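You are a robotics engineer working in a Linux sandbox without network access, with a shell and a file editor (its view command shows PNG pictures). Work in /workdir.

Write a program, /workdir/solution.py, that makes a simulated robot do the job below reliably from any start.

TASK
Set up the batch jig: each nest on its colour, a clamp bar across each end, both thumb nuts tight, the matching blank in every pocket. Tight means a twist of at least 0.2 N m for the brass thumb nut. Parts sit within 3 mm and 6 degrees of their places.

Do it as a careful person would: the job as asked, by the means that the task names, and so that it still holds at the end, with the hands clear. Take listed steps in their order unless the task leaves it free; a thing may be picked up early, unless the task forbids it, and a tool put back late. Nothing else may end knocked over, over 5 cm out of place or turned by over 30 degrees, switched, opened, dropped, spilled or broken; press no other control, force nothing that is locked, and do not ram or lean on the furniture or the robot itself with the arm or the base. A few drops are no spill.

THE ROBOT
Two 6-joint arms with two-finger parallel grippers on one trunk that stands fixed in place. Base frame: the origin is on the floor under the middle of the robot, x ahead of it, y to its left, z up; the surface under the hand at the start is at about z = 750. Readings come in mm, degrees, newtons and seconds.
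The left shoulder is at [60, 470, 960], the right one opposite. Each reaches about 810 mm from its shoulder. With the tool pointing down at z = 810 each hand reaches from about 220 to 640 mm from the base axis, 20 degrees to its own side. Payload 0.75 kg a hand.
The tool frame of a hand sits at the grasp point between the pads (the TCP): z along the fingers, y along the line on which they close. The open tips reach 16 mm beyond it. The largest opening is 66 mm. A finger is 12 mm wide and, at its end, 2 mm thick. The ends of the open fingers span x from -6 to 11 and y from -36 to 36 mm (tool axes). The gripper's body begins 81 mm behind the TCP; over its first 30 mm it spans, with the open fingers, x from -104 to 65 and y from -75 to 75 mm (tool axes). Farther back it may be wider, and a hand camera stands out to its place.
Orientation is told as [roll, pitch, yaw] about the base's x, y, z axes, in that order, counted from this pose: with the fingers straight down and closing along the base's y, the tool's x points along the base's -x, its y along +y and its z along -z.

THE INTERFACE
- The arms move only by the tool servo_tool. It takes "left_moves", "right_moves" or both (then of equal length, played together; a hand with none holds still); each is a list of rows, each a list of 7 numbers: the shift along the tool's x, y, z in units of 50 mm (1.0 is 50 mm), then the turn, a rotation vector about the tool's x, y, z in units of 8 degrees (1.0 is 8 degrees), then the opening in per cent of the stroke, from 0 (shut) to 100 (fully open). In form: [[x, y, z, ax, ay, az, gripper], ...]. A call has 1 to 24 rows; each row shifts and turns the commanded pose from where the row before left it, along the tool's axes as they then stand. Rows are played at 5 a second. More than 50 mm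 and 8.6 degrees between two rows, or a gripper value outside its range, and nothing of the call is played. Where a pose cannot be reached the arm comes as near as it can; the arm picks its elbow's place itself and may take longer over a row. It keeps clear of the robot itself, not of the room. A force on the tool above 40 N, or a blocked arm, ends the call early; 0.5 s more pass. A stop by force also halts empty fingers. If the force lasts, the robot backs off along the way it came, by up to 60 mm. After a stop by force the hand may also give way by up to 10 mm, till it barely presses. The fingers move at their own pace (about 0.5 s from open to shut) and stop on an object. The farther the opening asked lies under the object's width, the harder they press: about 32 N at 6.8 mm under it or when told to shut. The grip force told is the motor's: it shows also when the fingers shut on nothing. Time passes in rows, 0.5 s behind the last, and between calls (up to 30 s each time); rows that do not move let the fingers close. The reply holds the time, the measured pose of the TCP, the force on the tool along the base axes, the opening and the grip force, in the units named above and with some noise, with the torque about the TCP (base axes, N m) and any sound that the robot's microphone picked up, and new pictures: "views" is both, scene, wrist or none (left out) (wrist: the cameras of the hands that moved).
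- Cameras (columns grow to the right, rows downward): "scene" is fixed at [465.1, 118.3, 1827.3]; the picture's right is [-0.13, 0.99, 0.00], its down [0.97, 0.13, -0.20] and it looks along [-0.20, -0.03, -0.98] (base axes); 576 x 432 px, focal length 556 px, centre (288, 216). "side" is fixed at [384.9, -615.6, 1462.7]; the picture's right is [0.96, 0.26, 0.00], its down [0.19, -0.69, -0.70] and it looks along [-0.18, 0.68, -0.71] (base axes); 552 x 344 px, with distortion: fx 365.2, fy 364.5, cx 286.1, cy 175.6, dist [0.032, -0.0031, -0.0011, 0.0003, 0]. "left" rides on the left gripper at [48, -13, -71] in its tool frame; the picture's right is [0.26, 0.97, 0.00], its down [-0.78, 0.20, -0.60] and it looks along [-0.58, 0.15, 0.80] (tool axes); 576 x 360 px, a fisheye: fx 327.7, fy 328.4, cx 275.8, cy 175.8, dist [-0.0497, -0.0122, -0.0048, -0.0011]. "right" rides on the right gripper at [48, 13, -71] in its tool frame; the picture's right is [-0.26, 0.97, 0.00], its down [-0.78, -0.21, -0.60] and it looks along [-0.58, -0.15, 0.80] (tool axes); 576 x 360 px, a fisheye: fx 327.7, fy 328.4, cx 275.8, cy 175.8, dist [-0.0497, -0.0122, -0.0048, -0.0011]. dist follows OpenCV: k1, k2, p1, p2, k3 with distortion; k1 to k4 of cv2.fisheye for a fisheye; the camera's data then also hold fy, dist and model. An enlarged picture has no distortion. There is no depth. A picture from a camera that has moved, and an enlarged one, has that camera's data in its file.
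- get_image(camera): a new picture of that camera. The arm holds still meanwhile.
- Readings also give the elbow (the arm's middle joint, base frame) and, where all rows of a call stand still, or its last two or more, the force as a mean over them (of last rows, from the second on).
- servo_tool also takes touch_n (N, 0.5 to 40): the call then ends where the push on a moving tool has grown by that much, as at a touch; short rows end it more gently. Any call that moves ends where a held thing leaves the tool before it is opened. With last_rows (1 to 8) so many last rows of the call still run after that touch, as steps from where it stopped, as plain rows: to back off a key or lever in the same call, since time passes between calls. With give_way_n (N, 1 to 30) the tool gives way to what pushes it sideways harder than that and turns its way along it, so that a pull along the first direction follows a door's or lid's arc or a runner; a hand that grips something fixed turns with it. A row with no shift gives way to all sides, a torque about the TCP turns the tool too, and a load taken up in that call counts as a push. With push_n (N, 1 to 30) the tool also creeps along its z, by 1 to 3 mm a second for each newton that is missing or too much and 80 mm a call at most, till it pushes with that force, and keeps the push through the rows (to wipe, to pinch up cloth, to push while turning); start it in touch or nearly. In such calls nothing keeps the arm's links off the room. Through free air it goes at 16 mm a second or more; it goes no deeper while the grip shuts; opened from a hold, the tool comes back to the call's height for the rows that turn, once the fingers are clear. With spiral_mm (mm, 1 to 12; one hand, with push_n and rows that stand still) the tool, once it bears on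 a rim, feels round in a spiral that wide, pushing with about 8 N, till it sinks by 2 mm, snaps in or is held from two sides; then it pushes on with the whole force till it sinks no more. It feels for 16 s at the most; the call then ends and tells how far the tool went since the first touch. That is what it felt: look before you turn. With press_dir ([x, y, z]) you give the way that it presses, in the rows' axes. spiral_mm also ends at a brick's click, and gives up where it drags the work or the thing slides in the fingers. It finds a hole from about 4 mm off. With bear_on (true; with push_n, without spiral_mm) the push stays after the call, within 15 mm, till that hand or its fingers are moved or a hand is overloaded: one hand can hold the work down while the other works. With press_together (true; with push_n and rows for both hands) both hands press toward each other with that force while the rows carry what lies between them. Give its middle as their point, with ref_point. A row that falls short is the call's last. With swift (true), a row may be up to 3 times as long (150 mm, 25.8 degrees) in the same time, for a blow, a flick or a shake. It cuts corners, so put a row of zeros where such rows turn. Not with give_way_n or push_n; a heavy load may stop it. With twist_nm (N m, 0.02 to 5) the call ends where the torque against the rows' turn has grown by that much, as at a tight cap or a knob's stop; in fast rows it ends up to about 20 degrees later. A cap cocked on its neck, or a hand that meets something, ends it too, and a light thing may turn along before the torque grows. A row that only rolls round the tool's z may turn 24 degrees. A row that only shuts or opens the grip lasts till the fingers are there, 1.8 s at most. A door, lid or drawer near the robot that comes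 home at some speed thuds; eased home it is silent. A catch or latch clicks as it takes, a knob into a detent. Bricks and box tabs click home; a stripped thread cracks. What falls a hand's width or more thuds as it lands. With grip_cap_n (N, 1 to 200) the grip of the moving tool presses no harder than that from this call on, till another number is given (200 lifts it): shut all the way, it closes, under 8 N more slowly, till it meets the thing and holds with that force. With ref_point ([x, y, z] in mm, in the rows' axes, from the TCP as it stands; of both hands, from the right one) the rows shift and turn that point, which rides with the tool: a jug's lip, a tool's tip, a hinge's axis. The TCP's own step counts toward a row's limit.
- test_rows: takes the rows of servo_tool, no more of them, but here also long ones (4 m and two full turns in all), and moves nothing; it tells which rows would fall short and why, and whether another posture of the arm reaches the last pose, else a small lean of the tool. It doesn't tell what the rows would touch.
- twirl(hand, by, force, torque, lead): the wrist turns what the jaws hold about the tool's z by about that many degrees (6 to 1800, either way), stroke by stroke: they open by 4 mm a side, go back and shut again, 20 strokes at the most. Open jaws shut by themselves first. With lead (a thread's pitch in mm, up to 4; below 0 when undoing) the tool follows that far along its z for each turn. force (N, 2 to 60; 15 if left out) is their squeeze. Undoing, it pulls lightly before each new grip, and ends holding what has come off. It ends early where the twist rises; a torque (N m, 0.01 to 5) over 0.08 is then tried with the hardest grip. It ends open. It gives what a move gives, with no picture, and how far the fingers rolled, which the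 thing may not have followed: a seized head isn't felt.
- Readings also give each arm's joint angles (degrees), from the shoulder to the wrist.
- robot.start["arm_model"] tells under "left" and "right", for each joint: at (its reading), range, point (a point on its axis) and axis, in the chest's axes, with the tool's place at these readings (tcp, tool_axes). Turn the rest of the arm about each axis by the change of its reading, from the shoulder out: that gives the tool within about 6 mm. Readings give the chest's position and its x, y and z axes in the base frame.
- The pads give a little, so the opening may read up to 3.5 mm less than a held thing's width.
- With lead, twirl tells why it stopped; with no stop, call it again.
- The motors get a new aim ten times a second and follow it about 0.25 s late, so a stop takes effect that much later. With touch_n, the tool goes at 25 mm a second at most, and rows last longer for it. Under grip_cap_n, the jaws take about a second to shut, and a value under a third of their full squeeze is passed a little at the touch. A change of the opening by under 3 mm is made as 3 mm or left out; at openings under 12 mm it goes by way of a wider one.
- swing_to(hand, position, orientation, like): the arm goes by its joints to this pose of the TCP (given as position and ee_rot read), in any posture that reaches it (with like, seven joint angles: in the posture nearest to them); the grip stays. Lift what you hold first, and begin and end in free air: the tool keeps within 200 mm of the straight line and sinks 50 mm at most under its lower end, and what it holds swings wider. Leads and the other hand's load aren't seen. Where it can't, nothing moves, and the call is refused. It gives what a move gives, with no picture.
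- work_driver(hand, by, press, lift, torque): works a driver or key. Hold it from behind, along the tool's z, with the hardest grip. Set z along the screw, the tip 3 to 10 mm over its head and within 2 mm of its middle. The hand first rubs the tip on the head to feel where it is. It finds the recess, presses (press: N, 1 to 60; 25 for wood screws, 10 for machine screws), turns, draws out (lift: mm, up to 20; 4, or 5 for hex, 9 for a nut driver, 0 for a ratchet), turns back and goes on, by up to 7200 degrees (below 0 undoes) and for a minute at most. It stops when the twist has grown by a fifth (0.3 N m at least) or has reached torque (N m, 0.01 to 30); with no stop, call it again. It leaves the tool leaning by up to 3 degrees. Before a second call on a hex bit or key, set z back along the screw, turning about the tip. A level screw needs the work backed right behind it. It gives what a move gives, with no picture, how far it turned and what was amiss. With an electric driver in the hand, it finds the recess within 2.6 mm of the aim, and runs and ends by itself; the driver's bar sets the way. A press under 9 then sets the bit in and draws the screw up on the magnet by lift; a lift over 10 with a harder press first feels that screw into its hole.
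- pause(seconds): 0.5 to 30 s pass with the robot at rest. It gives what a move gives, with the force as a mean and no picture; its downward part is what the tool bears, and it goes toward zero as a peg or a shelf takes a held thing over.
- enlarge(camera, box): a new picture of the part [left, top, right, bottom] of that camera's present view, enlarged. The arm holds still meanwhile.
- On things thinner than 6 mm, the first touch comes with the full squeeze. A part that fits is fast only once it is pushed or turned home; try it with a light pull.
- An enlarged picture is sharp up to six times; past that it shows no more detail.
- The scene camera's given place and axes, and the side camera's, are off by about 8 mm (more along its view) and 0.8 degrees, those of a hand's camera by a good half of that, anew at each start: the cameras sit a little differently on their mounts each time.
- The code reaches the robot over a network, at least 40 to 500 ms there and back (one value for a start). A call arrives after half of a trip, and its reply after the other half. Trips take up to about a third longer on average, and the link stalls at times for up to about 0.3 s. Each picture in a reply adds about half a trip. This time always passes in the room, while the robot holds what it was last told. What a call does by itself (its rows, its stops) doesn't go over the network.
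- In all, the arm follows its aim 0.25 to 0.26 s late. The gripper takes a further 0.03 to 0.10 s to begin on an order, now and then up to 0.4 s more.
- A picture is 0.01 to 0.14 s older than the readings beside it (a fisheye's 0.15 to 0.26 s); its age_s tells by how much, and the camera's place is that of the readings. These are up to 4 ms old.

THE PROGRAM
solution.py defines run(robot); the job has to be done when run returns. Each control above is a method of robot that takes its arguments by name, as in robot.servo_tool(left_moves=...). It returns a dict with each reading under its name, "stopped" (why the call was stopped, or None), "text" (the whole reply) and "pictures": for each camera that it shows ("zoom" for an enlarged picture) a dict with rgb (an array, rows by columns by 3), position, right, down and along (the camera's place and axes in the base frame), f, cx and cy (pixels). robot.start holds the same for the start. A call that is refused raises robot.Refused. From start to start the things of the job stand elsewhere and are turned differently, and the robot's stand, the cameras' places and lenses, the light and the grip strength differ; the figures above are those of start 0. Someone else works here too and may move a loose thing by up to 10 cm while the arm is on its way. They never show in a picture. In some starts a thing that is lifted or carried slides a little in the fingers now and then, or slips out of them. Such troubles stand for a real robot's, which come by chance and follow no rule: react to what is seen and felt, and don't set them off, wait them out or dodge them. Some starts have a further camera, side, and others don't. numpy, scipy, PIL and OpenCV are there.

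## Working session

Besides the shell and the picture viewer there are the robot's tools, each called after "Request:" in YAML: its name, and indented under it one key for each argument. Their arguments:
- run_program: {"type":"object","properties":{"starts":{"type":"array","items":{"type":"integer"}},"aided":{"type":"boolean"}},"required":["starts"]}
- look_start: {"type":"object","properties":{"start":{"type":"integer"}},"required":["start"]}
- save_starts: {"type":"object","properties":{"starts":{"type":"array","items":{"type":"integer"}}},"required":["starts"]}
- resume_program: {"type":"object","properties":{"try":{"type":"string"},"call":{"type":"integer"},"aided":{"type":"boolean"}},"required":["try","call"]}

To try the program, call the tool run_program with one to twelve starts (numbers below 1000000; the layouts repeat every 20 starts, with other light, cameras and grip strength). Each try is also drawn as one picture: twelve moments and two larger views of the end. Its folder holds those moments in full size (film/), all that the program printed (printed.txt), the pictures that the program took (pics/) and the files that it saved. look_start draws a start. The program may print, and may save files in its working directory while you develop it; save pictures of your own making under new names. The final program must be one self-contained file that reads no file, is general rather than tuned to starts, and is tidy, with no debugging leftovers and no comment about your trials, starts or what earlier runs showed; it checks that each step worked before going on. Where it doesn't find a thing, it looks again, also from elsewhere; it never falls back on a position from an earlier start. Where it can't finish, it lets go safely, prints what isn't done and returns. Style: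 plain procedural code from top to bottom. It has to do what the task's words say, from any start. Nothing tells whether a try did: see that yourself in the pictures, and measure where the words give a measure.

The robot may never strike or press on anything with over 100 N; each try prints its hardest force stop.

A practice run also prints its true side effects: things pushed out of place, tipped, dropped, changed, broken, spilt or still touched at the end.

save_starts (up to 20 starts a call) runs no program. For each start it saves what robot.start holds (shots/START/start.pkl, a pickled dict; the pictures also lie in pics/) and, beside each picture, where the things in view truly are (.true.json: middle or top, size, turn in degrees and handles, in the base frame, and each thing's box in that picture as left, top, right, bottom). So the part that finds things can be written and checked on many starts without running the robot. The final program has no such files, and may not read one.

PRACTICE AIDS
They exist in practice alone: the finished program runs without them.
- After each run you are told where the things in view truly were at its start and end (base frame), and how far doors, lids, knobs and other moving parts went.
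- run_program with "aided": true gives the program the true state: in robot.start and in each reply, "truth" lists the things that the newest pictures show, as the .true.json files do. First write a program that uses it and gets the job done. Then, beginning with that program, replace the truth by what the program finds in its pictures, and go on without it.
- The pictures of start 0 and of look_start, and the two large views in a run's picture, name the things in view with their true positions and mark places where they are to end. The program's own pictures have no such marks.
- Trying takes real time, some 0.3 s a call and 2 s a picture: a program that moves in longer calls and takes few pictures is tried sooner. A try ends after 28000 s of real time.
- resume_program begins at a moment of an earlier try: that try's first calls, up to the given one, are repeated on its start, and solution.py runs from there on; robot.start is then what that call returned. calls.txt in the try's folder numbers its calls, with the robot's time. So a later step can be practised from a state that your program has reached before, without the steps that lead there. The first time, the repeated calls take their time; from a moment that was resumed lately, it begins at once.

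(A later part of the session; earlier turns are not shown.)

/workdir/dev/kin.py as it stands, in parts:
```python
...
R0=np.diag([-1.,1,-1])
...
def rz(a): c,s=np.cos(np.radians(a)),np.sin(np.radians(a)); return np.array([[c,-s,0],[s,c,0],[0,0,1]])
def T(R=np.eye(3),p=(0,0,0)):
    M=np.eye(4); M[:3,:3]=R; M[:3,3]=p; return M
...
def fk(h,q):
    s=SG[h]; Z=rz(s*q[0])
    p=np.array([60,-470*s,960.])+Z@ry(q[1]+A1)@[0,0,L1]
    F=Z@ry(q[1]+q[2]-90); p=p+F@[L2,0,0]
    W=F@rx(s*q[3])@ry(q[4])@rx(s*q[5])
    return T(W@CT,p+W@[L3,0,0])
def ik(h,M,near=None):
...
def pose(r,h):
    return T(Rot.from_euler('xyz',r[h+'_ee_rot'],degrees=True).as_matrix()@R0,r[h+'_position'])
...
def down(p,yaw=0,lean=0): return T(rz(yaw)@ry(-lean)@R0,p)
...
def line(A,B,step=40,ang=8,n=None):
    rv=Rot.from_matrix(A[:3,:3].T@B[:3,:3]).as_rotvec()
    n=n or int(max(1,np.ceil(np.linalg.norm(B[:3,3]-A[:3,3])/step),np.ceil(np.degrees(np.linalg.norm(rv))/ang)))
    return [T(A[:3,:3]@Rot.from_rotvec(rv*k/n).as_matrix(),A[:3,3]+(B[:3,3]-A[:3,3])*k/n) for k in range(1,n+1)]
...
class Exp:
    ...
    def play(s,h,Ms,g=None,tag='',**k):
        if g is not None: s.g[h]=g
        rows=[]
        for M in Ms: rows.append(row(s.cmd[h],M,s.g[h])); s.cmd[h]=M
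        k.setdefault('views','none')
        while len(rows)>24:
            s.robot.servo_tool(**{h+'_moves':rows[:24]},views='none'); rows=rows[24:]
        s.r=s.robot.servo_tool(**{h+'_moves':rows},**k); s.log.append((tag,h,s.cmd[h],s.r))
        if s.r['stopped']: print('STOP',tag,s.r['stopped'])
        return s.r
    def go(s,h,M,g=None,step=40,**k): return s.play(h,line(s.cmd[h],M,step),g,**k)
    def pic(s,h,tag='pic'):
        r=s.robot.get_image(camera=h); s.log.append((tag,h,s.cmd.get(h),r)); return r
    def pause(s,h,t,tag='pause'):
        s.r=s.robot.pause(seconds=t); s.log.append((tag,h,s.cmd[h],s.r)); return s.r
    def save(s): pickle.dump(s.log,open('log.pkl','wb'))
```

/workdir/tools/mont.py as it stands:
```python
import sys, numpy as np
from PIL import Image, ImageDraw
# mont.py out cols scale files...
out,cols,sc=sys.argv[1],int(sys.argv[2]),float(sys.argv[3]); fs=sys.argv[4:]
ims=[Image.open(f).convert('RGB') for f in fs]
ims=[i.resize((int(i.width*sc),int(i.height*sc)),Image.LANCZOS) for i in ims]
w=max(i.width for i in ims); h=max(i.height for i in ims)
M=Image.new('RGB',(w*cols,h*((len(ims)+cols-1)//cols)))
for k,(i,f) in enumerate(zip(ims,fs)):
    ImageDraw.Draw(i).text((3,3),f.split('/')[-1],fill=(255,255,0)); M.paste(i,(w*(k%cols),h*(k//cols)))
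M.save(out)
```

View /workdir/view/a.png

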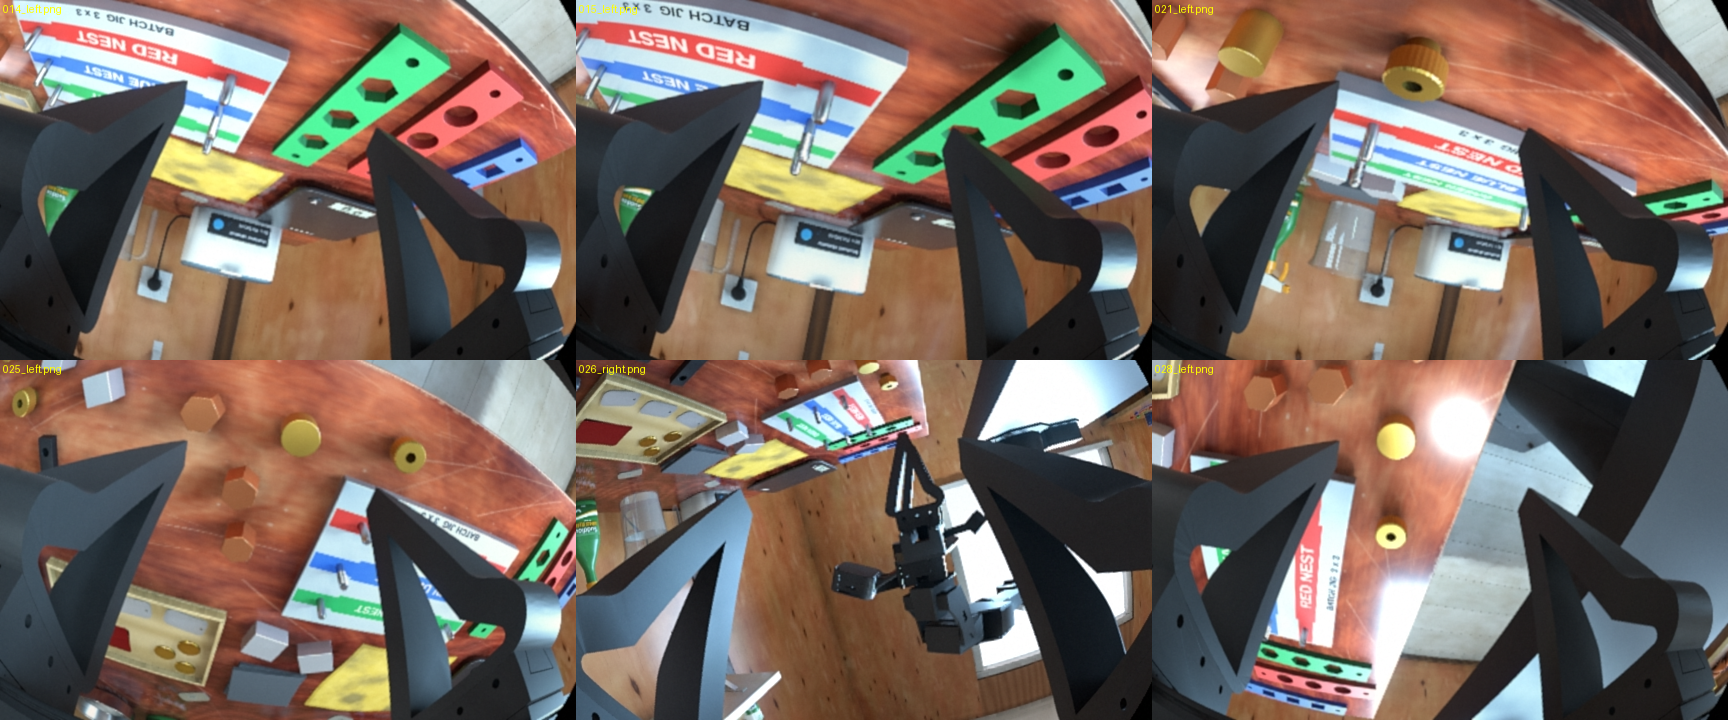

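View /workdir/view/b.png

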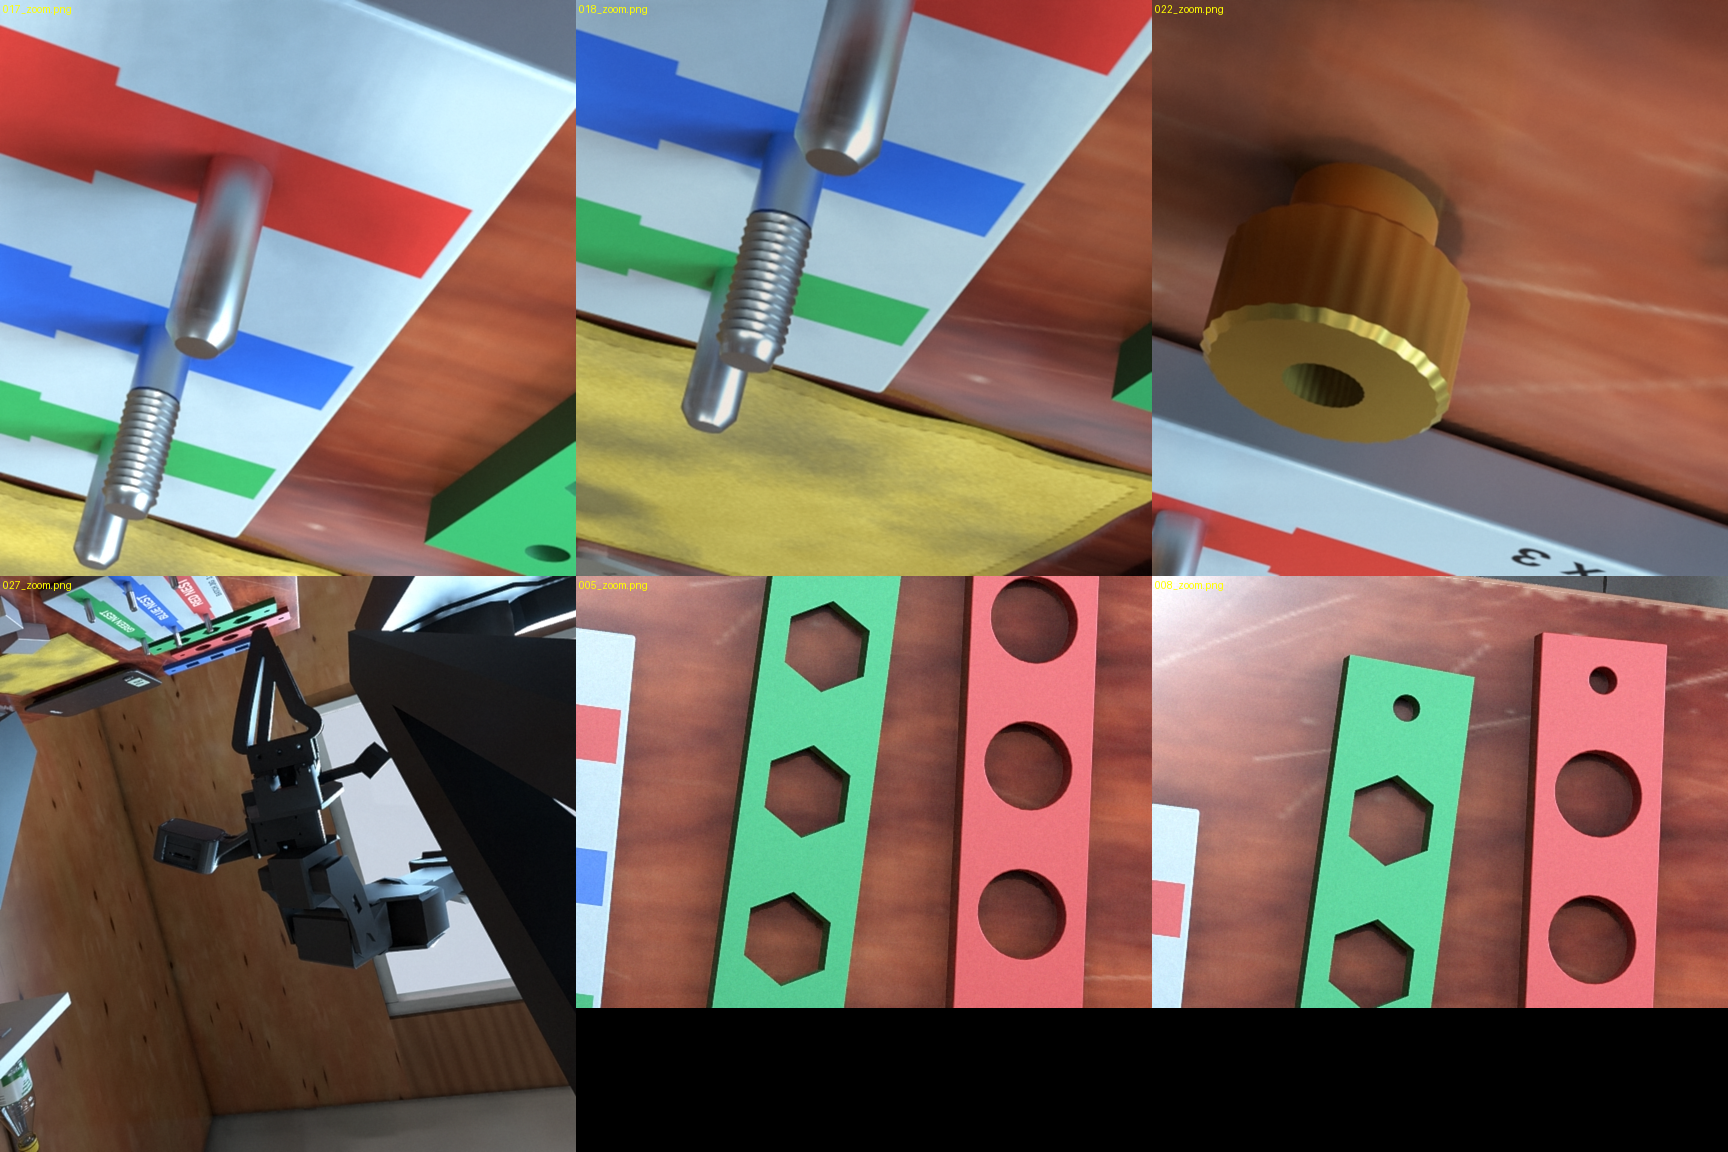

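```bash
cd /workdir && cat > dev/cal7.py <<'EOF'
CAL={'left':([-1.41,-0.38,0.19,4.72,0.96,-1.64],[-3.03,2.46,0.69,-0.54,0.46,1.65],[3.51,3.96,-3.8]),
     'right':([0.21,0.41,-0.06,-1.68,1.91,0.31],[-2.23,4.43,0,0.1,-0.11,0.34],[5.41,0.41,-1.3])}
def true_of(h,M): dq,c,b=CAL[h]; return T(p=b)@fk(h,ik(h,M)+dq)
def read_of(h,M): dq,c,b=CAL[h]; return fk(h,ik(h,T(p=-np.array(b))@M)-dq)
def diff(A,B): return np.r_[A[:3,3]-B[:3,3],Rot.from_matrix(A[:3,:3]@B[:3,:3].T).as_rotvec(degrees=True)]
def up(z,M): return T(p=(0,0,z))@M
class Exp2(Exp):
    def now(s,h): return true_of(h,pose(s.r,h))
    def tgo(s,h,M,g=None,**k): return s.go(h,read_of(h,M),g,**k)
    def settle(s,h,M,n=2,lift=30):
        want=read_of(h,M); C=want
        for i in range(n):
            s.play(h,line(s.cmd[h],up(lift,C))+[up(lift*f,C) for f in (1,.3,0,0)])
            d=diff(want,pose(s.r,h))
            C=T(Rot.from_rotvec(d[3:],degrees=True).as_matrix()@C[:3,:3],C[:3,3]+d[:3])
        return d
    def shift(s,h,v,n=None,step=5,g=None,hold=0,**k):
        M=T(p=v)@s.cmd[h]; return s.play(h,line(s.cmd[h],M,step,n=n)+[M]*hold,g,**k)
    def grip(s,h,g,**k): return s.play(h,[s.cmd[h]],g,**k)
    def zoom(s,h,box,tag='zoom'):
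        r=s.robot.enlarge(camera=h,box=box); s.log.append((tag,h,s.cmd.get(h),r)); return r
    def say(s,h,tag):
        M=s.now(h); print(tag,'t%.1f'%s.r['clock'],M[:3,3],'cmd-read',diff(s.cmd[h],pose(s.r,h))[:3],'F',s.r[h+'_wrist_force'],'gap',s.r[h+'_finger_gap'],s.r[h+'_grip_force'])
def truth(r,name): return [(t['centre'],t['yaw'],t['tilt']) for t in r.get('truth',[]) if name in t['name']] if isinstance(r.get('truth'),list) else r.get('truth')
np.set_printoptions(precision=1,suppress=True,linewidth=200)
EOF
cat > dev/e5.py <<'EOF'
def run(robot):
    e=Exp2(robot); h='left'
    e.go('right',down([250,-400,1000]))
    e.tgo(h,down([400,100,900],-60)); e.settle(h,down([400,90,815],-60),1)
    for g in (100,75,50,25,0):
        e.grip(h,g); e.pause(h,.5); e.pic(h,'fing'); e.zoom(h,[150,30,400,230]); print(g,e.r[h+'_finger_gap'])
    # touch the plate with shut fingers
    print(e.settle(h,down([440,60,790],-90),2)); e.say(h,'over plate')
    e.shift(h,(0,0,-25),step=2,touch_n=4); print(e.r['text']); e.say(h,'touch'); e.pic(h,'touch')
    e.pause(h,1); e.say(h,'later')
    e.shift(h,(0,0,0),n=2); e.say(h,'zero rows')
    e.shift(h,(0,0,60),step=20,hold=2,g=100); e.say(h,'lift 60')
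    e.tgo(h,down([387,390,850],5))
    print(e.settle(h,down([387,390,800],5),2)); e.pic(h,'hover')
    e.shift(h,(0,0,-31),step=10,hold=2); e.say(h,'down'); e.pic(h,'down')
    e.grip(h,0); e.say(h,'gripped'); r=e.pic(h,'gripped'); print(truth(r,'blue'))
    e.shift(h,(0,0,70),step=20,hold=2); e.say(h,'lifted'); r=e.pic(h,'lifted'); print(truth(r,'blue'))
    e.tgo(h,down([440,40,840],-90),step=30)
    print(e.settle(h,down([440,40,820],-90),2)); e.say(h,'over'); r=e.pic(h,'over'); print(truth(r,'blue'))
    e.pic('side'); e.pic('scene')
    e.shift(h,(0,0,-45),step=2,touch_n=5); e.say(h,'lowered'); r=e.pic(h,'lowered'); print(truth(r,'blue'))
    e.save()
EOF
cat dev/kin.py dev/cal7.py dev/e5.py > solution.py; pip list 2>/dev/null | head -30; cat tools/an6.py
```

```text
import sys; sys.path.insert(0,'/workdir/dev')
from vis0 import *
from scipy.optimize import least_squares
np.set_printoptions(precision=2,suppress=True,linewidth=220)
exec(open('tools/an4.py').read().split('for f in sys')[0].split('linewidth=200)')[1])
def ex(x): return T(Rot.from_rotvec(np.radians(x[3:6])).as_matrix(),x[:3])
for f,h in (('runs/005_start4','left'),('runs/005_start11','right'),('runs/005_start7','right')):
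        D=pickle.load(open(f+'/fits.pkl','rb'))
        S=[d for d in D if d['h']==h and d['n']>150 and d['s']<.3]
        X=[inv(d['read'])@d['C'] for d in S]
        HE=T(Rot.from_matrix([x[:3,:3] for x in X]).mean().as_matrix(),[48,12.74*SG[h],-70.8])
        Q=[ik(h,d['C']@inv(HE)) for d in S]; G=[grav(h,q) for q in Q]
        def res(x):
            out=[]
            for d,q,g in zip(S,Q,G):
                C=T(p=x[12:15])@fk(h,q+x[:6])@ex(x[6:12])@HE
                Ct=d['JW']@inv(d['M'])
                A=C@inv(HE);B=Ct@inv(HE)
                out.append(np.r_[A[:3,3]-B[:3,3],3*Rot.from_matrix(A[:3,:3]@B[:3,:3].T).as_rotvec(degrees=True)])
            return np.array(out)
        r=least_squares(lambda x:np.r_[res(x).ravel(),x*.02],np.zeros(15),loss='soft_l1'); x=r.x; R=res(x)
        print(f,h,x)
        for k,(d,q,g) in enumerate(zip(S,Q,G)):
            B=T(p=-x[12:15])@d['JW']@inv(d['M'])@inv(HE)@inv(ex(x[6:12]))
            print(np.round(q).astype(int),'dq',ik(h,B)-q-x[:6],'g',g[1:5],'dir',np.sign(q-Q[k-1]).astype(int),'cmderr',q-ik(h,d['cmd']))
```

Request:
run_program:
  starts: [7]
  aided: true

```text
start 7: the program ran to its end; ended at 62 s after 48 calls; force stops 0; side effects: jig nest blue is still touched; picture: runs/008_start7/film.png
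truly, at the start (base frame, mm): jig plate middle [440.0, 40.0, 771.0], turned -90.0 degrees; red nest middle [419.0, 315.0, 755.0], turned 4.0 degrees; brass seal middle [391.0, -125.0, 762.0], turned 21.0 degrees; brass seal middle [513.0, -435.0, 762.0], turned -25.0 degrees; brass seal middle [452.0, -219.0, 762.0], turned -88.0 degrees; blue nest middle [387.0, 390.0, 755.0], turned 5.0 degrees; aluminium cube middle [421.0, -405.0, 762.0], turned -172.0 degrees; aluminium cube middle [309.0, -355.0, 762.0], turned 6.0 degrees; aluminium cube middle [377.0, -213.0, 762.0], turned 43.0 degrees; green nest middle [423.0, 217.0, 755.0], turned 1.0 degrees; copper hexagon middle [314.0, -164.0, 762.0], turned -22.0 degrees; copper hexagon middle [327.0, -63.0, 762.0], turned -151.0 degrees; copper hexagon middle [367.0, -408.0, 762.0], turned 76.0 degrees; clamp bar middle [461.0, -286.0, 755.0], turned -9.0 degrees; clamp bar middle [460.0, -349.0, 755.0], turned 18.0 degrees; brass thumb nut middle [314.0, -258.0, 760.0], turned -172.0 degrees
truly, at the end (base frame, mm): jig plate middle [440.0, 40.0, 771.0], turned -90.0 degrees; red nest middle [419.0, 315.0, 755.0], turned 4.0 degrees; brass seal middle [391.0, -125.0, 762.0], turned 21.0 degrees; brass seal middle [513.0, -435.0, 762.0], turned -25.0 degrees; brass seal middle [452.0, -219.0, 762.0], turned -88.0 degrees; blue nest middle [441.0, 40.0, 794.0], turned -91.0 degrees; aluminium cube middle [421.0, -405.0, 762.0], turned -172.0 degrees; aluminium cube middle [309.0, -355.0, 762.0], turned 6.0 degrees; aluminium cube middle [377.0, -213.0, 762.0], turned 43.0 degrees; green nest middle [423.0, 217.0, 755.0], turned 1.0 degrees; copper hexagon middle [314.0, -164.0, 762.0], turned -22.0 degrees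; copper hexagon middle [327.0, -63.0, 762.0], turned -151.0 degrees; copper hexagon middle [367.0, -408.0, 762.0], turned 76.0 degrees; clamp bar middle [461.0, -286.0, 755.0], turned -9.0 degrees; clamp bar middle [460.0, -349.0, 755.0], turned 18.0 degrees; brass thumb nut middle [314.0, -258.0, 760.0], turned -172.0 degrees
100 66.0
75 50.1
50 33.0
25 15.9
0 0.0
[ 1.4 -1.5  0.7 -0.3 -0.4 -0.1]
over plate t27.4 [438.5  61.4 789.3] cmd-read [ 2.2  3.  -6.2] F [-2.2, 3.4, 1.2] gap 0.0 22.6
STOP  stopped in row 10 (left hand): the force on the tool changed by as much as was asked; the commanded pose now lies on the row's line, as far along as the tool got
clock: 30.2
left_position: [440.4, 54.3, 778.3]
left_ee_rot: [3.7, 2.4, -91.4]
left_wrist_force: [1.8, -2.4, 1.7]
left_moment: [0.02, 0.07, 0.03]
left_finger_gap: 0.0
left_grip_force: 23.1
left_joint angles: [49.1, 55.0, 0.0, 55.6, -4.7, 68.7, -40.7]
left_elbow: [242.9, 258.0, 1082.8]
right_position: [250.3, -397.7, 1001.5]
right_ee_rot: [0.0, 0.2, -0.2]
right_wrist_force: [0.4, 1.1, -0.1]
right_moment: [0.01, 0.0, 0.01]
right_finger_gap: 66.0
right_grip_force: 0.0
right_joint angles: [20.8, -28.6, 0.0, 128.4, 0.1, 80.5, 21.0]
right_elbow: [-26.0, -503.1, 1252.0]
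left joints allow a turn about the tool's z of: [130.0, -210.0]
chest position: [-0.1, -0.1, 960.0]
chest axes: [[1.0, 0.0, 0.0001], [0.0, 1.0, 0.0], [-0.0001, 0.0, 1.0]]
stopped in row 10 (left hand): the force on the tool changed by as much as was asked; the commanded pose now lies on the row's line, as far along as the tool got
touch t30.2 [440.4  59.9 776.7] cmd-read [  0.5   4.6 -18.6] F [1.8, -2.4, 1.7] gap 0.0 23.1
later t32.4 [440.3  60.  776.8] cmd-read [  0.6   4.6 -18.7] F [2.1, -1.9, 1.8] gap 0.0 22.4
zero rows t33.6 [440.3  60.  776.8] cmd-read [  0.6   4.6 -18.7] F [1.1, -1.7, 1.5] gap 0.0 22.5
lift 60 t35.4 [435.9  64.  823.6] cmd-read [ 4.4  0.1 -5.5] F [0.8, -0.2, -1.8] gap 66.0 0.1
[-0.1  0.9  0.3  0.3 -0.4 -0.3]
down t44.8 [389.7 386.7 770. ] cmd-read [ -4.2   8.5 -19.5] F [1.3, 0.1, 1.7] gap 66.0 0.0
gripped t47.0 [389.5 386.8 769.8] cmd-read [ -4.1   8.5 -19.3] F [1.2, 0.6, 7.1] gap 40.2 28.7
[([387.0, 386.0, 755.0], 5.0, 0)]
lifted t49.5 [380.  386.4 828.4] cmd-read [ 4.5  6.2 -8. ] F [0.4, -0.4, -3.2] gap 40.2 29.5
[([377.0, 386.0, 814.0], 4.0, 2)]
[ 0.8  3.8 -0.7  0.2 -0.   0.3]
over t57.1 [439.3  36.2 820.7] cmd-read [  1.    8.  -26.5] F [0.3, -0.6, 1.1] gap 40.2 29.0
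[([441.0, 40.0, 806.0], -91.0, 0)]
STOP  stopped in row 8 (left hand): the force on the tool changed by as much as was asked; the commanded pose now lies on the row's line, as far along as the tool got
lowered t60.9 [440.   36.4 808.3] cmd-read [  0.4   7.8 -59.1] F [2.3, -2.3, -1.7] gap 40.2 29.1
[([442.0, 40.0, 794.0], -91.0, 3)]
```

```bash
cd /workdir/runs/008_start7/pics && ls *.png | tr '\n' ' '; python3 /workdir/tools/mont.py /workdir/view/a.png 3 1 $(ls *_zoom.png) && python3 /workdir/tools/mont.py /workdir/view/b.png 3 1 $(ls *_left.png | tail -7) $(ls *_side.png | tail -1) $(ls *_scene.png | tail -1)
```

```text
000_left.png 000_right.png 000_scene.png 000_side.png 007_left.png 008_zoom.png 012_left.png 013_zoom.png 016_left.png 017_zoom.png 021_left.png 022_zoom.png 025_left.png 027_zoom.png 032_left.png 041_left.png 043_left.png 046_left.png 048_left.png 053_left.png 054_side.png 055_scene.png 057_left.png 
```

View /workdir/view/a.png

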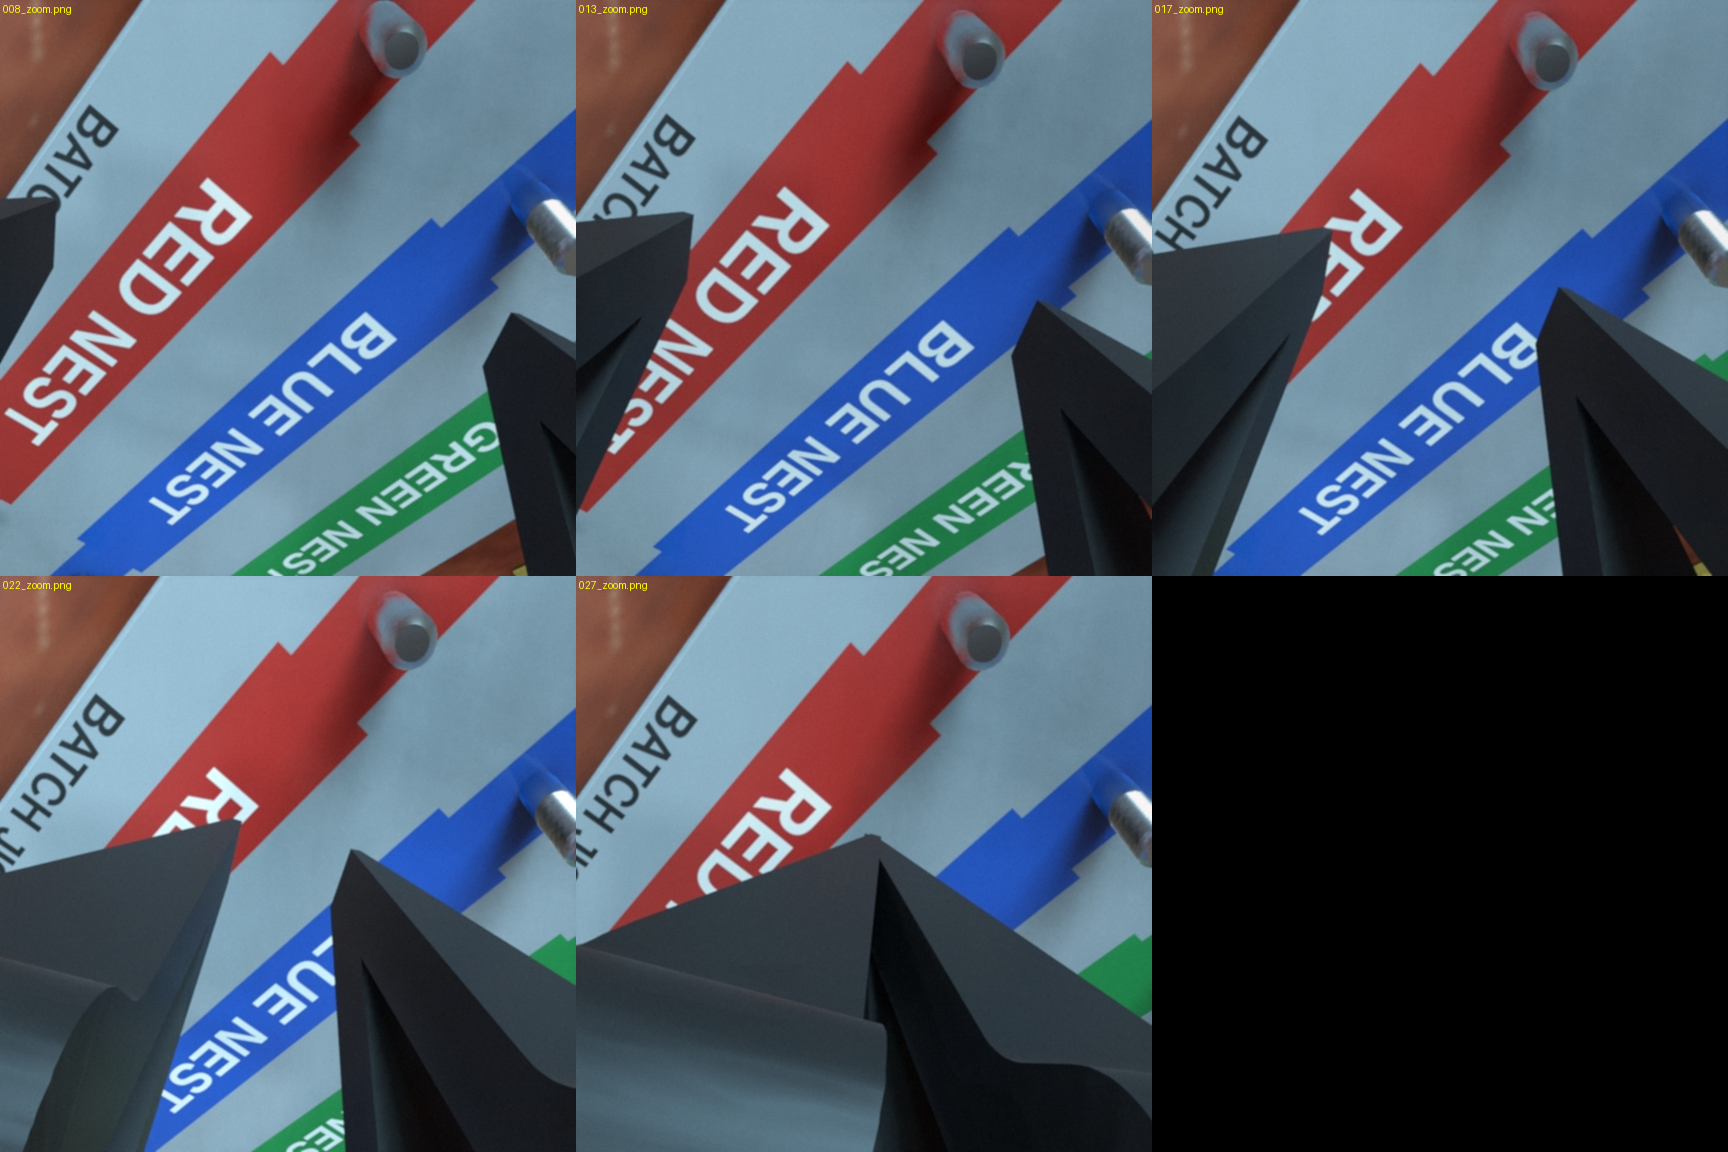

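View /workdir/view/b.png

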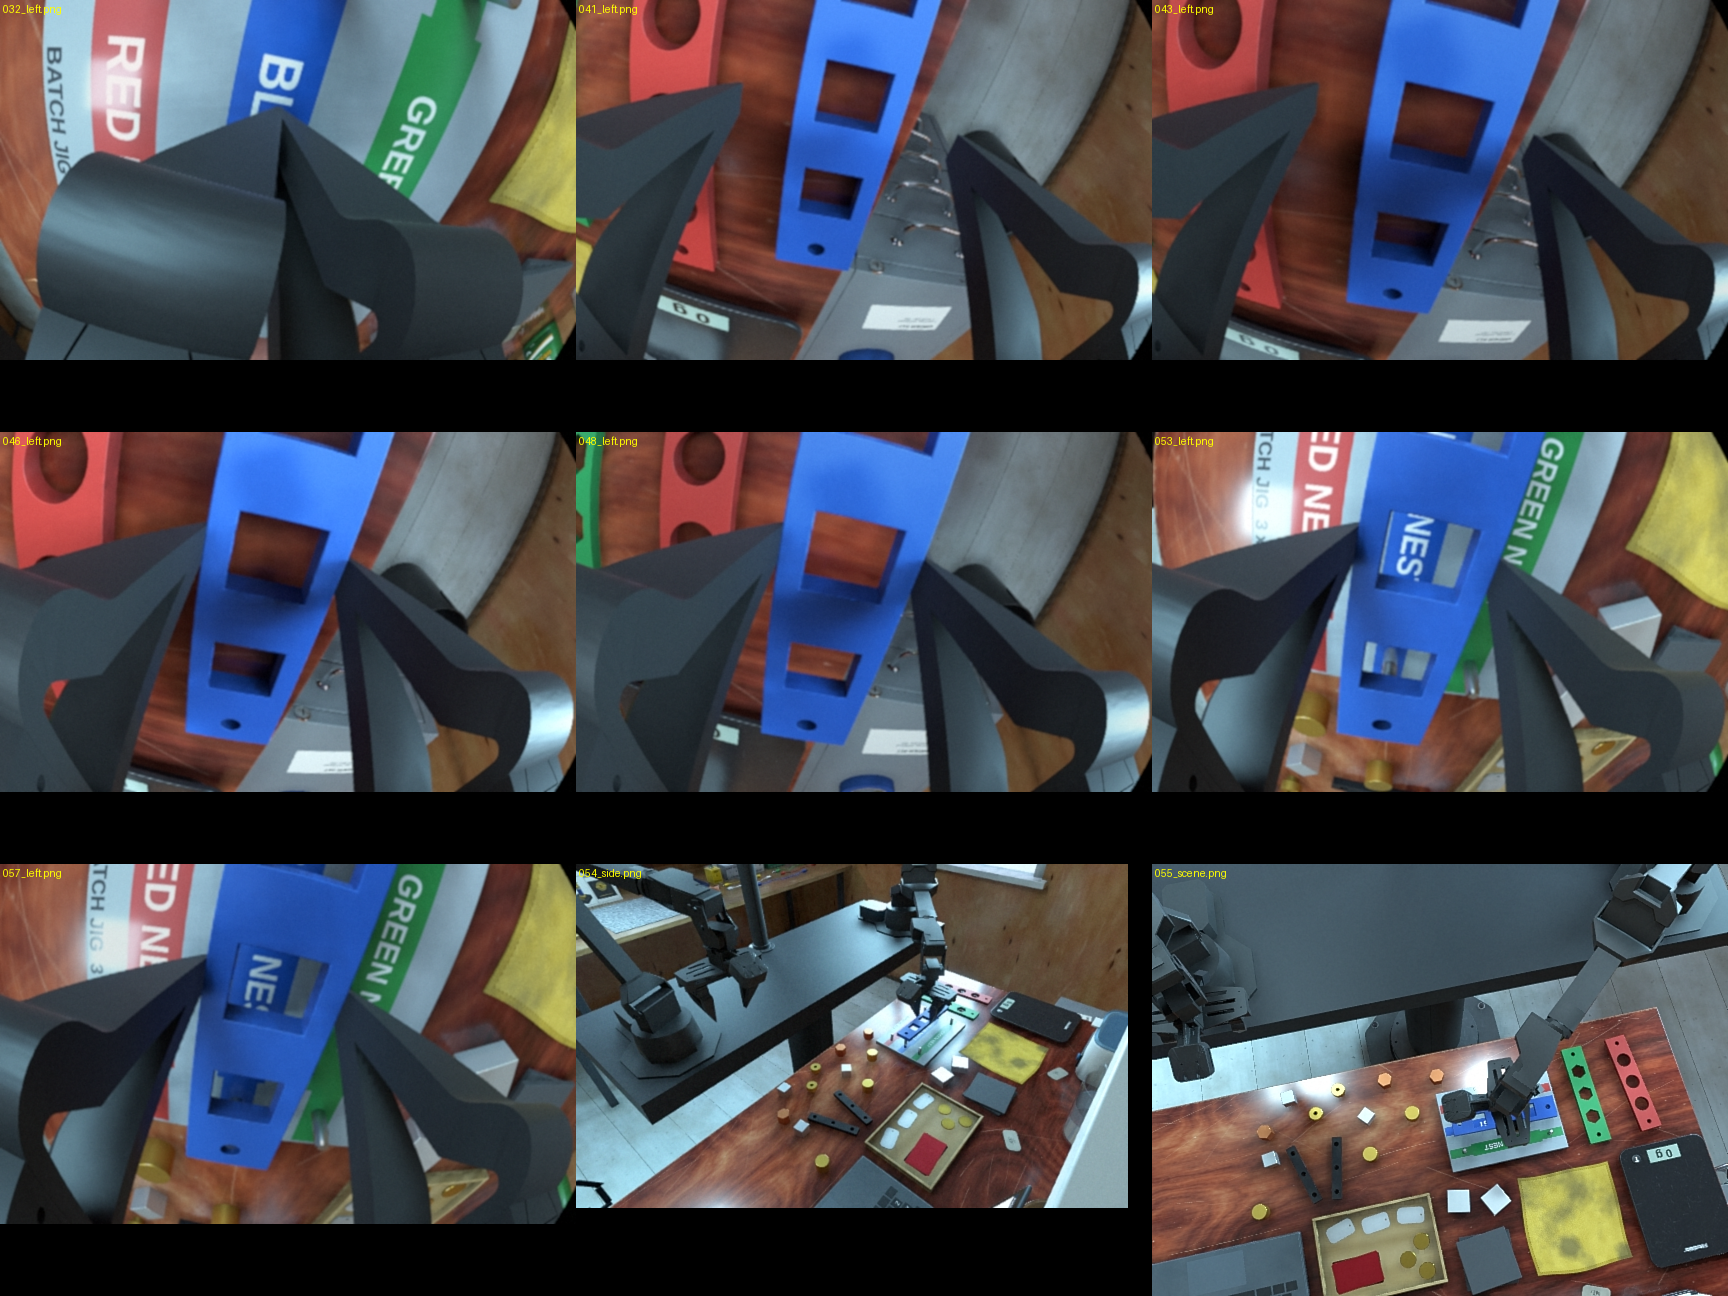

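```bash
cd /workdir && cat >> dev/cal7.py <<'EOF'
def sync(e,h):
    M=e.cmd[h]; t=e.r['clock']; a=pose(e.r,h)
    e.r=e.robot.swing_to(hand=h,position=[float(v) for v in M[:3,3]],orientation=[float(v) for v in Rot.from_matrix(M[:3,:3]@R0).as_euler('xyz',degrees=True)])
    print('sync took %.1f'%(e.r['clock']-t),'moved',diff(pose(e.r,h),a),'cmd-read',diff(M,pose(e.r,h)))
def touch(e,h,d,n=4,step=2):
    z0=e.cmd[h][2,3]
    e.shift(h,(0,0,-d),step=step,touch_n=n)
    if e.r['stopped']: e.cmd[h]=e.cmd[h].copy(); e.cmd[h][2,3]=pose(e.r,h)[2,3]
    return bool(e.r['stopped'])
def near(r,name,p):
    L=truth(r,name); return min(L,key=lambda t:np.hypot(t[0][0]-p[0],t[0][1]-p[1])) if L else None
def pick(e,h,name,p,yaw,lean,tip,g0=100):
    G=down([p[0],p[1],750+tip],yaw,lean)@T(p=(0,0,-16))
    e.tgo(h,up(90,G),g=g0); e.settle(h,up(35,G),2); e.pic(h,'hover '+name)
    d=diff(G,e.now(h))[:3]
    if tip<3: e.shift(h,(d[0],d[1],d[2]+8),step=10); touch(e,h,20)
    else: e.shift(h,d,step=10,hold=2)
    e.say(h,'down'); e.pic(h,'down '+name); e.grip(h,0); e.say(h,'grip'); e.pic(h,'grip '+name)
    e.shift(h,(0,0,80),step=20,hold=2); r=e.pic(h,'held '+name); e.zoom(h,[150,0,400,250]); print(near(r,name,p)); sync(e,h)
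def align(e,h,name,p,z,yaw,lean,sym,n=3):
    M=down([p[0],p[1],z+14],yaw,lean)
    e.tgo(h,up(35,M),step=30); e.settle(h,M,1)
    for i in range(n):
        r=e.pic(h,'over '+name); t=near(r,name,e.now(h)[:2,3]); A=e.now(h)
        if t is None: print('no truth'); return
        dy=(yaw-t[1]+sym/2)%sym-sym/2 if sym else 0; d=np.array([p[0],p[1],z])-t[0]
        print('  align',t,d,dy)
        if i==n-1 or (np.abs(d[:2]).max()<.6 and abs(dy)<.6): break
        C=T(rz(dy)@e.cmd[h][:3,:3],e.cmd[h][:3,3]+d)
        e.play(h,line(e.cmd[h],up(30,C))+[up(30*f,C) for f in (1,.3,0,0)])
def leave(e,h,name,g):
    e.grip(h,g); r=e.pic(h,'open '+name); print('released',near(r,name,e.now(h)[:2,3]))
    e.shift(h,(0,0,80),step=15,hold=1); r=e.pic(h,'left '+name); print('left',near(r,name,e.now(h)[:2,3])); sync(e,h)
EOF
sed -i "s/if s.r\['stopped'\]: print('STOP',tag,s.r\['stopped'\])/if s.r['stopped']: print('STOP',tag,s.r['stopped'][:s.r['stopped'].find('; the commanded')])/" dev/kin.py
cat > dev/e6.py <<'EOF'
def run(robot):
    e=Exp2(robot); h='left'
    try:
        e.go('right',down([250,-400,1000]))
        for name,p,yaw,x in (('blue',(387,390),5,440),('red',(419,315),4,395),('green',(423,217),1,485)):
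            lean=20 if name=='green' else 0
            pick(e,h,name,p,yaw,lean,1)
            align(e,h,name,(x,40),802,-90,lean,180)
            touch(e,h,40 if name=='blue' else 24,5); e.say(h,'lowered'); r=e.pic(h,'lowered'); print(truth(r,name))
            leave(e,h,name,75)
        e.go(h,down([300,400,1000]))
        h='right'
        pick(e,h,'bar',(461,-286),-9,0,1,70)
        align(e,h,'bar',(440,-44),802,0,0,180)
        touch(e,h,35,5); e.say(h,'lowered'); r=e.pic(h,'lowered'); print(truth(r,'bar'))
        leave(e,h,'bar',50)
    finally: e.save()
EOF
cat dev/kin.py dev/cal7.py dev/e6.py > solution.py
```

```text
(no output)
```

Request:
run_program:
  starts: [7]
  aided: true

```text
start 7: the program ran to its end; ended at 150 s after 110 calls; force stops 0; side effects: none; picture: runs/009_start7/film.png
truly, at the start (base frame, mm): jig plate middle [440.0, 40.0, 771.0], turned -90.0 degrees; red nest middle [419.0, 315.0, 755.0], turned 4.0 degrees; brass seal middle [391.0, -125.0, 762.0], turned 21.0 degrees; brass seal middle [513.0, -435.0, 762.0], turned -25.0 degrees; brass seal middle [452.0, -219.0, 762.0], turned -88.0 degrees; blue nest middle [387.0, 390.0, 755.0], turned 5.0 degrees; aluminium cube middle [421.0, -405.0, 762.0], turned -172.0 degrees; aluminium cube middle [309.0, -355.0, 762.0], turned 6.0 degrees; aluminium cube middle [377.0, -213.0, 762.0], turned 43.0 degrees; green nest middle [423.0, 217.0, 755.0], turned 1.0 degrees; copper hexagon middle [314.0, -164.0, 762.0], turned -22.0 degrees; copper hexagon middle [327.0, -63.0, 762.0], turned -151.0 degrees; copper hexagon middle [367.0, -408.0, 762.0], turned 76.0 degrees; clamp bar middle [461.0, -286.0, 755.0], turned -9.0 degrees; clamp bar middle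 [460.0, -349.0, 755.0], turned 18.0 degrees; brass thumb nut middle [314.0, -258.0, 760.0], turned -172.0 degrees
truly, at the end (base frame, mm): jig plate middle [440.0, 40.0, 771.0], turned -90.0 degrees; red nest middle [395.0, 40.0, 769.0], turned -90.0 degrees; brass seal middle [391.0, -125.0, 762.0], turned 21.0 degrees; brass seal middle [513.0, -435.0, 762.0], turned -25.0 degrees; brass seal middle [452.0, -219.0, 762.0], turned -88.0 degrees; blue nest middle [439.0, 40.0, 769.0], turned -90.0 degrees; aluminium cube middle [421.0, -405.0, 762.0], turned -172.0 degrees; aluminium cube middle [309.0, -355.0, 762.0], turned 6.0 degrees; aluminium cube middle [377.0, -213.0, 762.0], turned 43.0 degrees; green nest middle [485.0, 40.0, 769.0], turned -90.0 degrees; copper hexagon middle [314.0, -164.0, 762.0], turned -22.0 degrees; copper hexagon middle [327.0, -63.0, 762.0], turned -151.0 degrees; copper hexagon middle [367.0, -408.0, 762.0], turned 76.0 degrees; clamp bar middle [440.0, -44.0, 779.0], turned 0.0 degrees; clamp bar middle [460.0, -349.0, 755.0], turned 18.0 degrees; brass thumb nut middle [314.0, -258.0, 760.0], turned -172.0 degrees
1.8  0.5 -0.6 -1.1 -0.1] cmd-read [ 4.9  0.1  7.3 -0.4 -1.   0.2]
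  align ([396.0, 43.0, 803.0], -90.0, 1) [-1. -3. -1.] 0.0
  align ([396.0, 40.0, 800.0], -91.0, 1) [-1.  0.  2.] 1.0
  align ([394.0, 41.0, 803.0], -90.0, 1) [ 1. -1. -1.] 0.0
STOP  stopped in row 11 (left hand): the force on the tool changed by as much as was asked
lowered t68.4 [393.3  39.9 796.6] cmd-read [-0.2 -2.9  0. ] F [-0.9, 0.3, -0.3] gap 40.5 29.0
[([395.0, 40.0, 789.0], -90.0, 1)]
released ([394.0, 40.0, 786.0], -90.0, 3)
left ([395.0, 40.0, 769.0], -90.0, 0)
sync took 1.5 moved [ 0.8 -1.6 -0.5 -0.6 -0.3 -0. ] cmd-read [ 1.6 -2.3 13.9 -1.4 -0.9 -0. ]
STOP  stopped in row 7 (left hand): the force on the tool changed by as much as was asked
down t85.5 [420.8 220.  765.6] cmd-read [1.6 0.1 0. ] F [-1.2, 2.3, 3.8] gap 66.0 0.0
grip t87.1 [420.7 220.2 765.6] cmd-read [ 1.7 -0.1  0. ] F [-0.1, 0.6, 0.1] gap 40.2 28.8
([415.0, 223.0, 823.0], 0.0, 2)
sync took 2.0 moved [ 0.5 -1.2  0.6 -0.2 -0.1  0.1] cmd-read [ 6.1 -3.8 10.5 -1.2 -1.1 -0.2]
  align ([485.0, 44.0, 797.0], -90.0, 2) [ 0. -4.  5.] 0.0
  align ([487.0, 41.0, 802.0], -90.0, 2) [-2. -1.  0.] 0.0
  align ([485.0, 39.0, 802.0], -90.0, 2) [0. 1. 0.] 0.0
lowered t104.7 [483.3  39.4 788.5] cmd-read [-0.1 -4.4  8.4] F [1.6, -0.6, 0.4] gap 40.2 28.8
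[([485.0, 40.0, 778.0], -90.0, 2)]
released ([485.0, 40.0, 769.0], -90.0, 0)
left ([485.0, 40.0, 769.0], -90.0, 0)
sync took 1.5 moved [ 0.7 -0.6  2.1 -0.  -0.1  0.1] cmd-read [ 3.4 -7.7 28.7 -2.3 -2.4  0.2]
STOP  stopped in row 9 (right hand): the force on the tool changed by as much as was asked
down t124.1 [ 459.6 -286.8  762.1] cmd-read [-3.9 -1.2  0. ] F [0.7, 1.1, 3.1] gap 45.9 0.1
grip t126.2 [ 458.6 -287.3  762.4] cmd-read [-2.9 -0.8 -0.2] F [1.5, -0.4, 0.9] gap 17.4 29.1
([456.0, -287.0, 825.0], -9.0, 2)
sync took 2.1 moved [-1.2 -0.8 -2.9  0.1 -0.4  0.2] cmd-read [ 3.3  0.9 12.7  0.7 -1.5  0. ]
  align ([439.0, -44.0, 803.0], 0.0, 1) [ 1.  0. -1.] 0.0
  align ([439.0, -44.0, 799.0], 0.0, 1) [1. 0. 3.] 0.0
  align ([441.0, -42.0, 803.0], 0.0, 1) [-1. -2. -1.] 0.0
STOP  stopped in row 16 (right hand): the force on the tool changed by as much as was asked
lowered t144.4 [438.8 -44.8 787.1] cmd-read [3.  0.7 0. ] F [2.9, 2.4, 2.1] gap 17.4 28.6
[([440.0, -44.0, 779.0], 0.0, 0), ([460.0, -349.0, 755.0], 18.0, 0)]
released ([440.0, -44.0, 779.0], 0.0, 0)
left ([440.0, -44.0, 779.0], 0.0, 0)
sync took 1.4 moved [ 1.6  1.7 -0.3  0.4 -0.4 -0.2] cmd-read [ 2.3  2.4 15.   1.2 -1.  -0.1]
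```

```bash
cd /workdir/runs/009_start7 && head -22 printed.txt; tail -5 calls.txt; cd pics; ls *.png | tr '\n' ' '; python3 /workdir/tools/mont.py /workdir/view/a.png 3 1 $(ls *_left.png | tail -n +14 | awk 'NR==1||NR==3||NR==4||NR==8||NR==12||NR==14') $(ls *_right.png | tail -n +2 | awk 'NR==1||NR==2||NR==4||NR==7||NR==8||NR==10')
```

```text
STOP  stopped in row 8 (left hand): the force on the tool changed by as much as was asked
down t12.4 [388.5 391.7 763.3] cmd-read [-1.2  5.5  0. ] F [0.1, 0.6, 4.7] gap 66.0 0.2
grip t14.6 [387.1 392.3 763.5] cmd-read [ 0.2  4.8 -0.2] F [-0.1, 0.4, 1.0] gap 40.2 28.9
([379.0, 391.0, 828.0], 4.0, 1)
sync took 2.0 moved [ 1.5  2.9  0.8  1.  -0.4 -0.2] cmd-read [ 3.9 -0.9  6.6 -0.1 -1.1  0.4]
  align ([441.0, 44.0, 802.0], -90.0, 1) [-1. -4.  0.] 0.0
  align ([442.0, 43.0, 802.0], -90.0, 1) [-2. -3.  0.] 0.0
  align ([437.0, 38.0, 801.0], -91.0, 1) [3. 2. 1.] 1.0
STOP  stopped in row 6 (left hand): the force on the tool changed by as much as was asked
lowered t31.2 [436.1  34.9 804.9] cmd-read [ 0.9 -1.9  0. ] F [1.1, -2.3, 2.8] gap 40.2 28.7
[([438.0, 38.0, 797.0], -91.0, 0)]
released ([437.0, 40.0, 793.0], -91.0, 36)
left ([437.0, 40.0, 793.0], -91.0, 36)
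sync took 1.6 moved [ 1.4 -1.7 -5.  -0.6 -0.6 -0.1] cmd-read [ 1.6 -3.1 16.3 -1.4 -0.9  0.2]
STOP  stopped in row 9 (left hand): the force on the tool changed by as much as was asked
down t48.5 [418.9 316.6 763.3] cmd-read [3.1 1.  0. ] F [0.4, -1.1, 3.2] gap 66.0 0.2
grip t50.6 [417.6 317.4 763.4] cmd-read [ 4.4  0.1 -0.1] F [0.2, 0.3, 0.5] gap 40.5 28.8
([413.0, 317.0, 828.0], 3.0, 2)
sync took 2.0 moved [ 4.3 -1.8  0.5 -0.6 -1.1 -0.1] cmd-read [ 4.9  0.1  7.3 -0.4 -1.   0.2]
  align ([396.0, 43.0, 803.0], -90.0, 1) [-1. -3. -1.] 0.0
  align ([396.0, 40.0, 800.0], -91.0, 1) [-1.  0.  2.] 1.0
  align ([394.0, 41.0, 803.0], -90.0, 1) [ 1. -1. -1.] 0.0
106 146.0 s servo_tool
107 146.4 s get_image
108 148.8 s servo_tool
109 149.0 s get_image
110 150.2 s swing_to
000_left.png 000_right.png 000_scene.png 000_side.png 006_left.png 010_left.png 012_left.png 014_left.png 015_zoom.png 021_left.png 023_left.png 025_left.png 028_left.png 030_left.png 032_left.png 039_left.png 043_left.png 045_left.png 047_left.png 048_zoom.png 054_left.png 056_left.png 058_left.png 061_left.png 063_left.png 065_left.png 072_left.png 076_left.png 078_left.png 080_left.png 081_zoom.png 086_left.png 089_left.png 091_left.png 094_left.png 096_left.png 098_left.png 106_right.png 110_right.png 112_right.png 114_right.png 115_zoom.png 120_right.png 122_right.png 125_right.png 127_right.png 130_right.png 132_right.png 
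```

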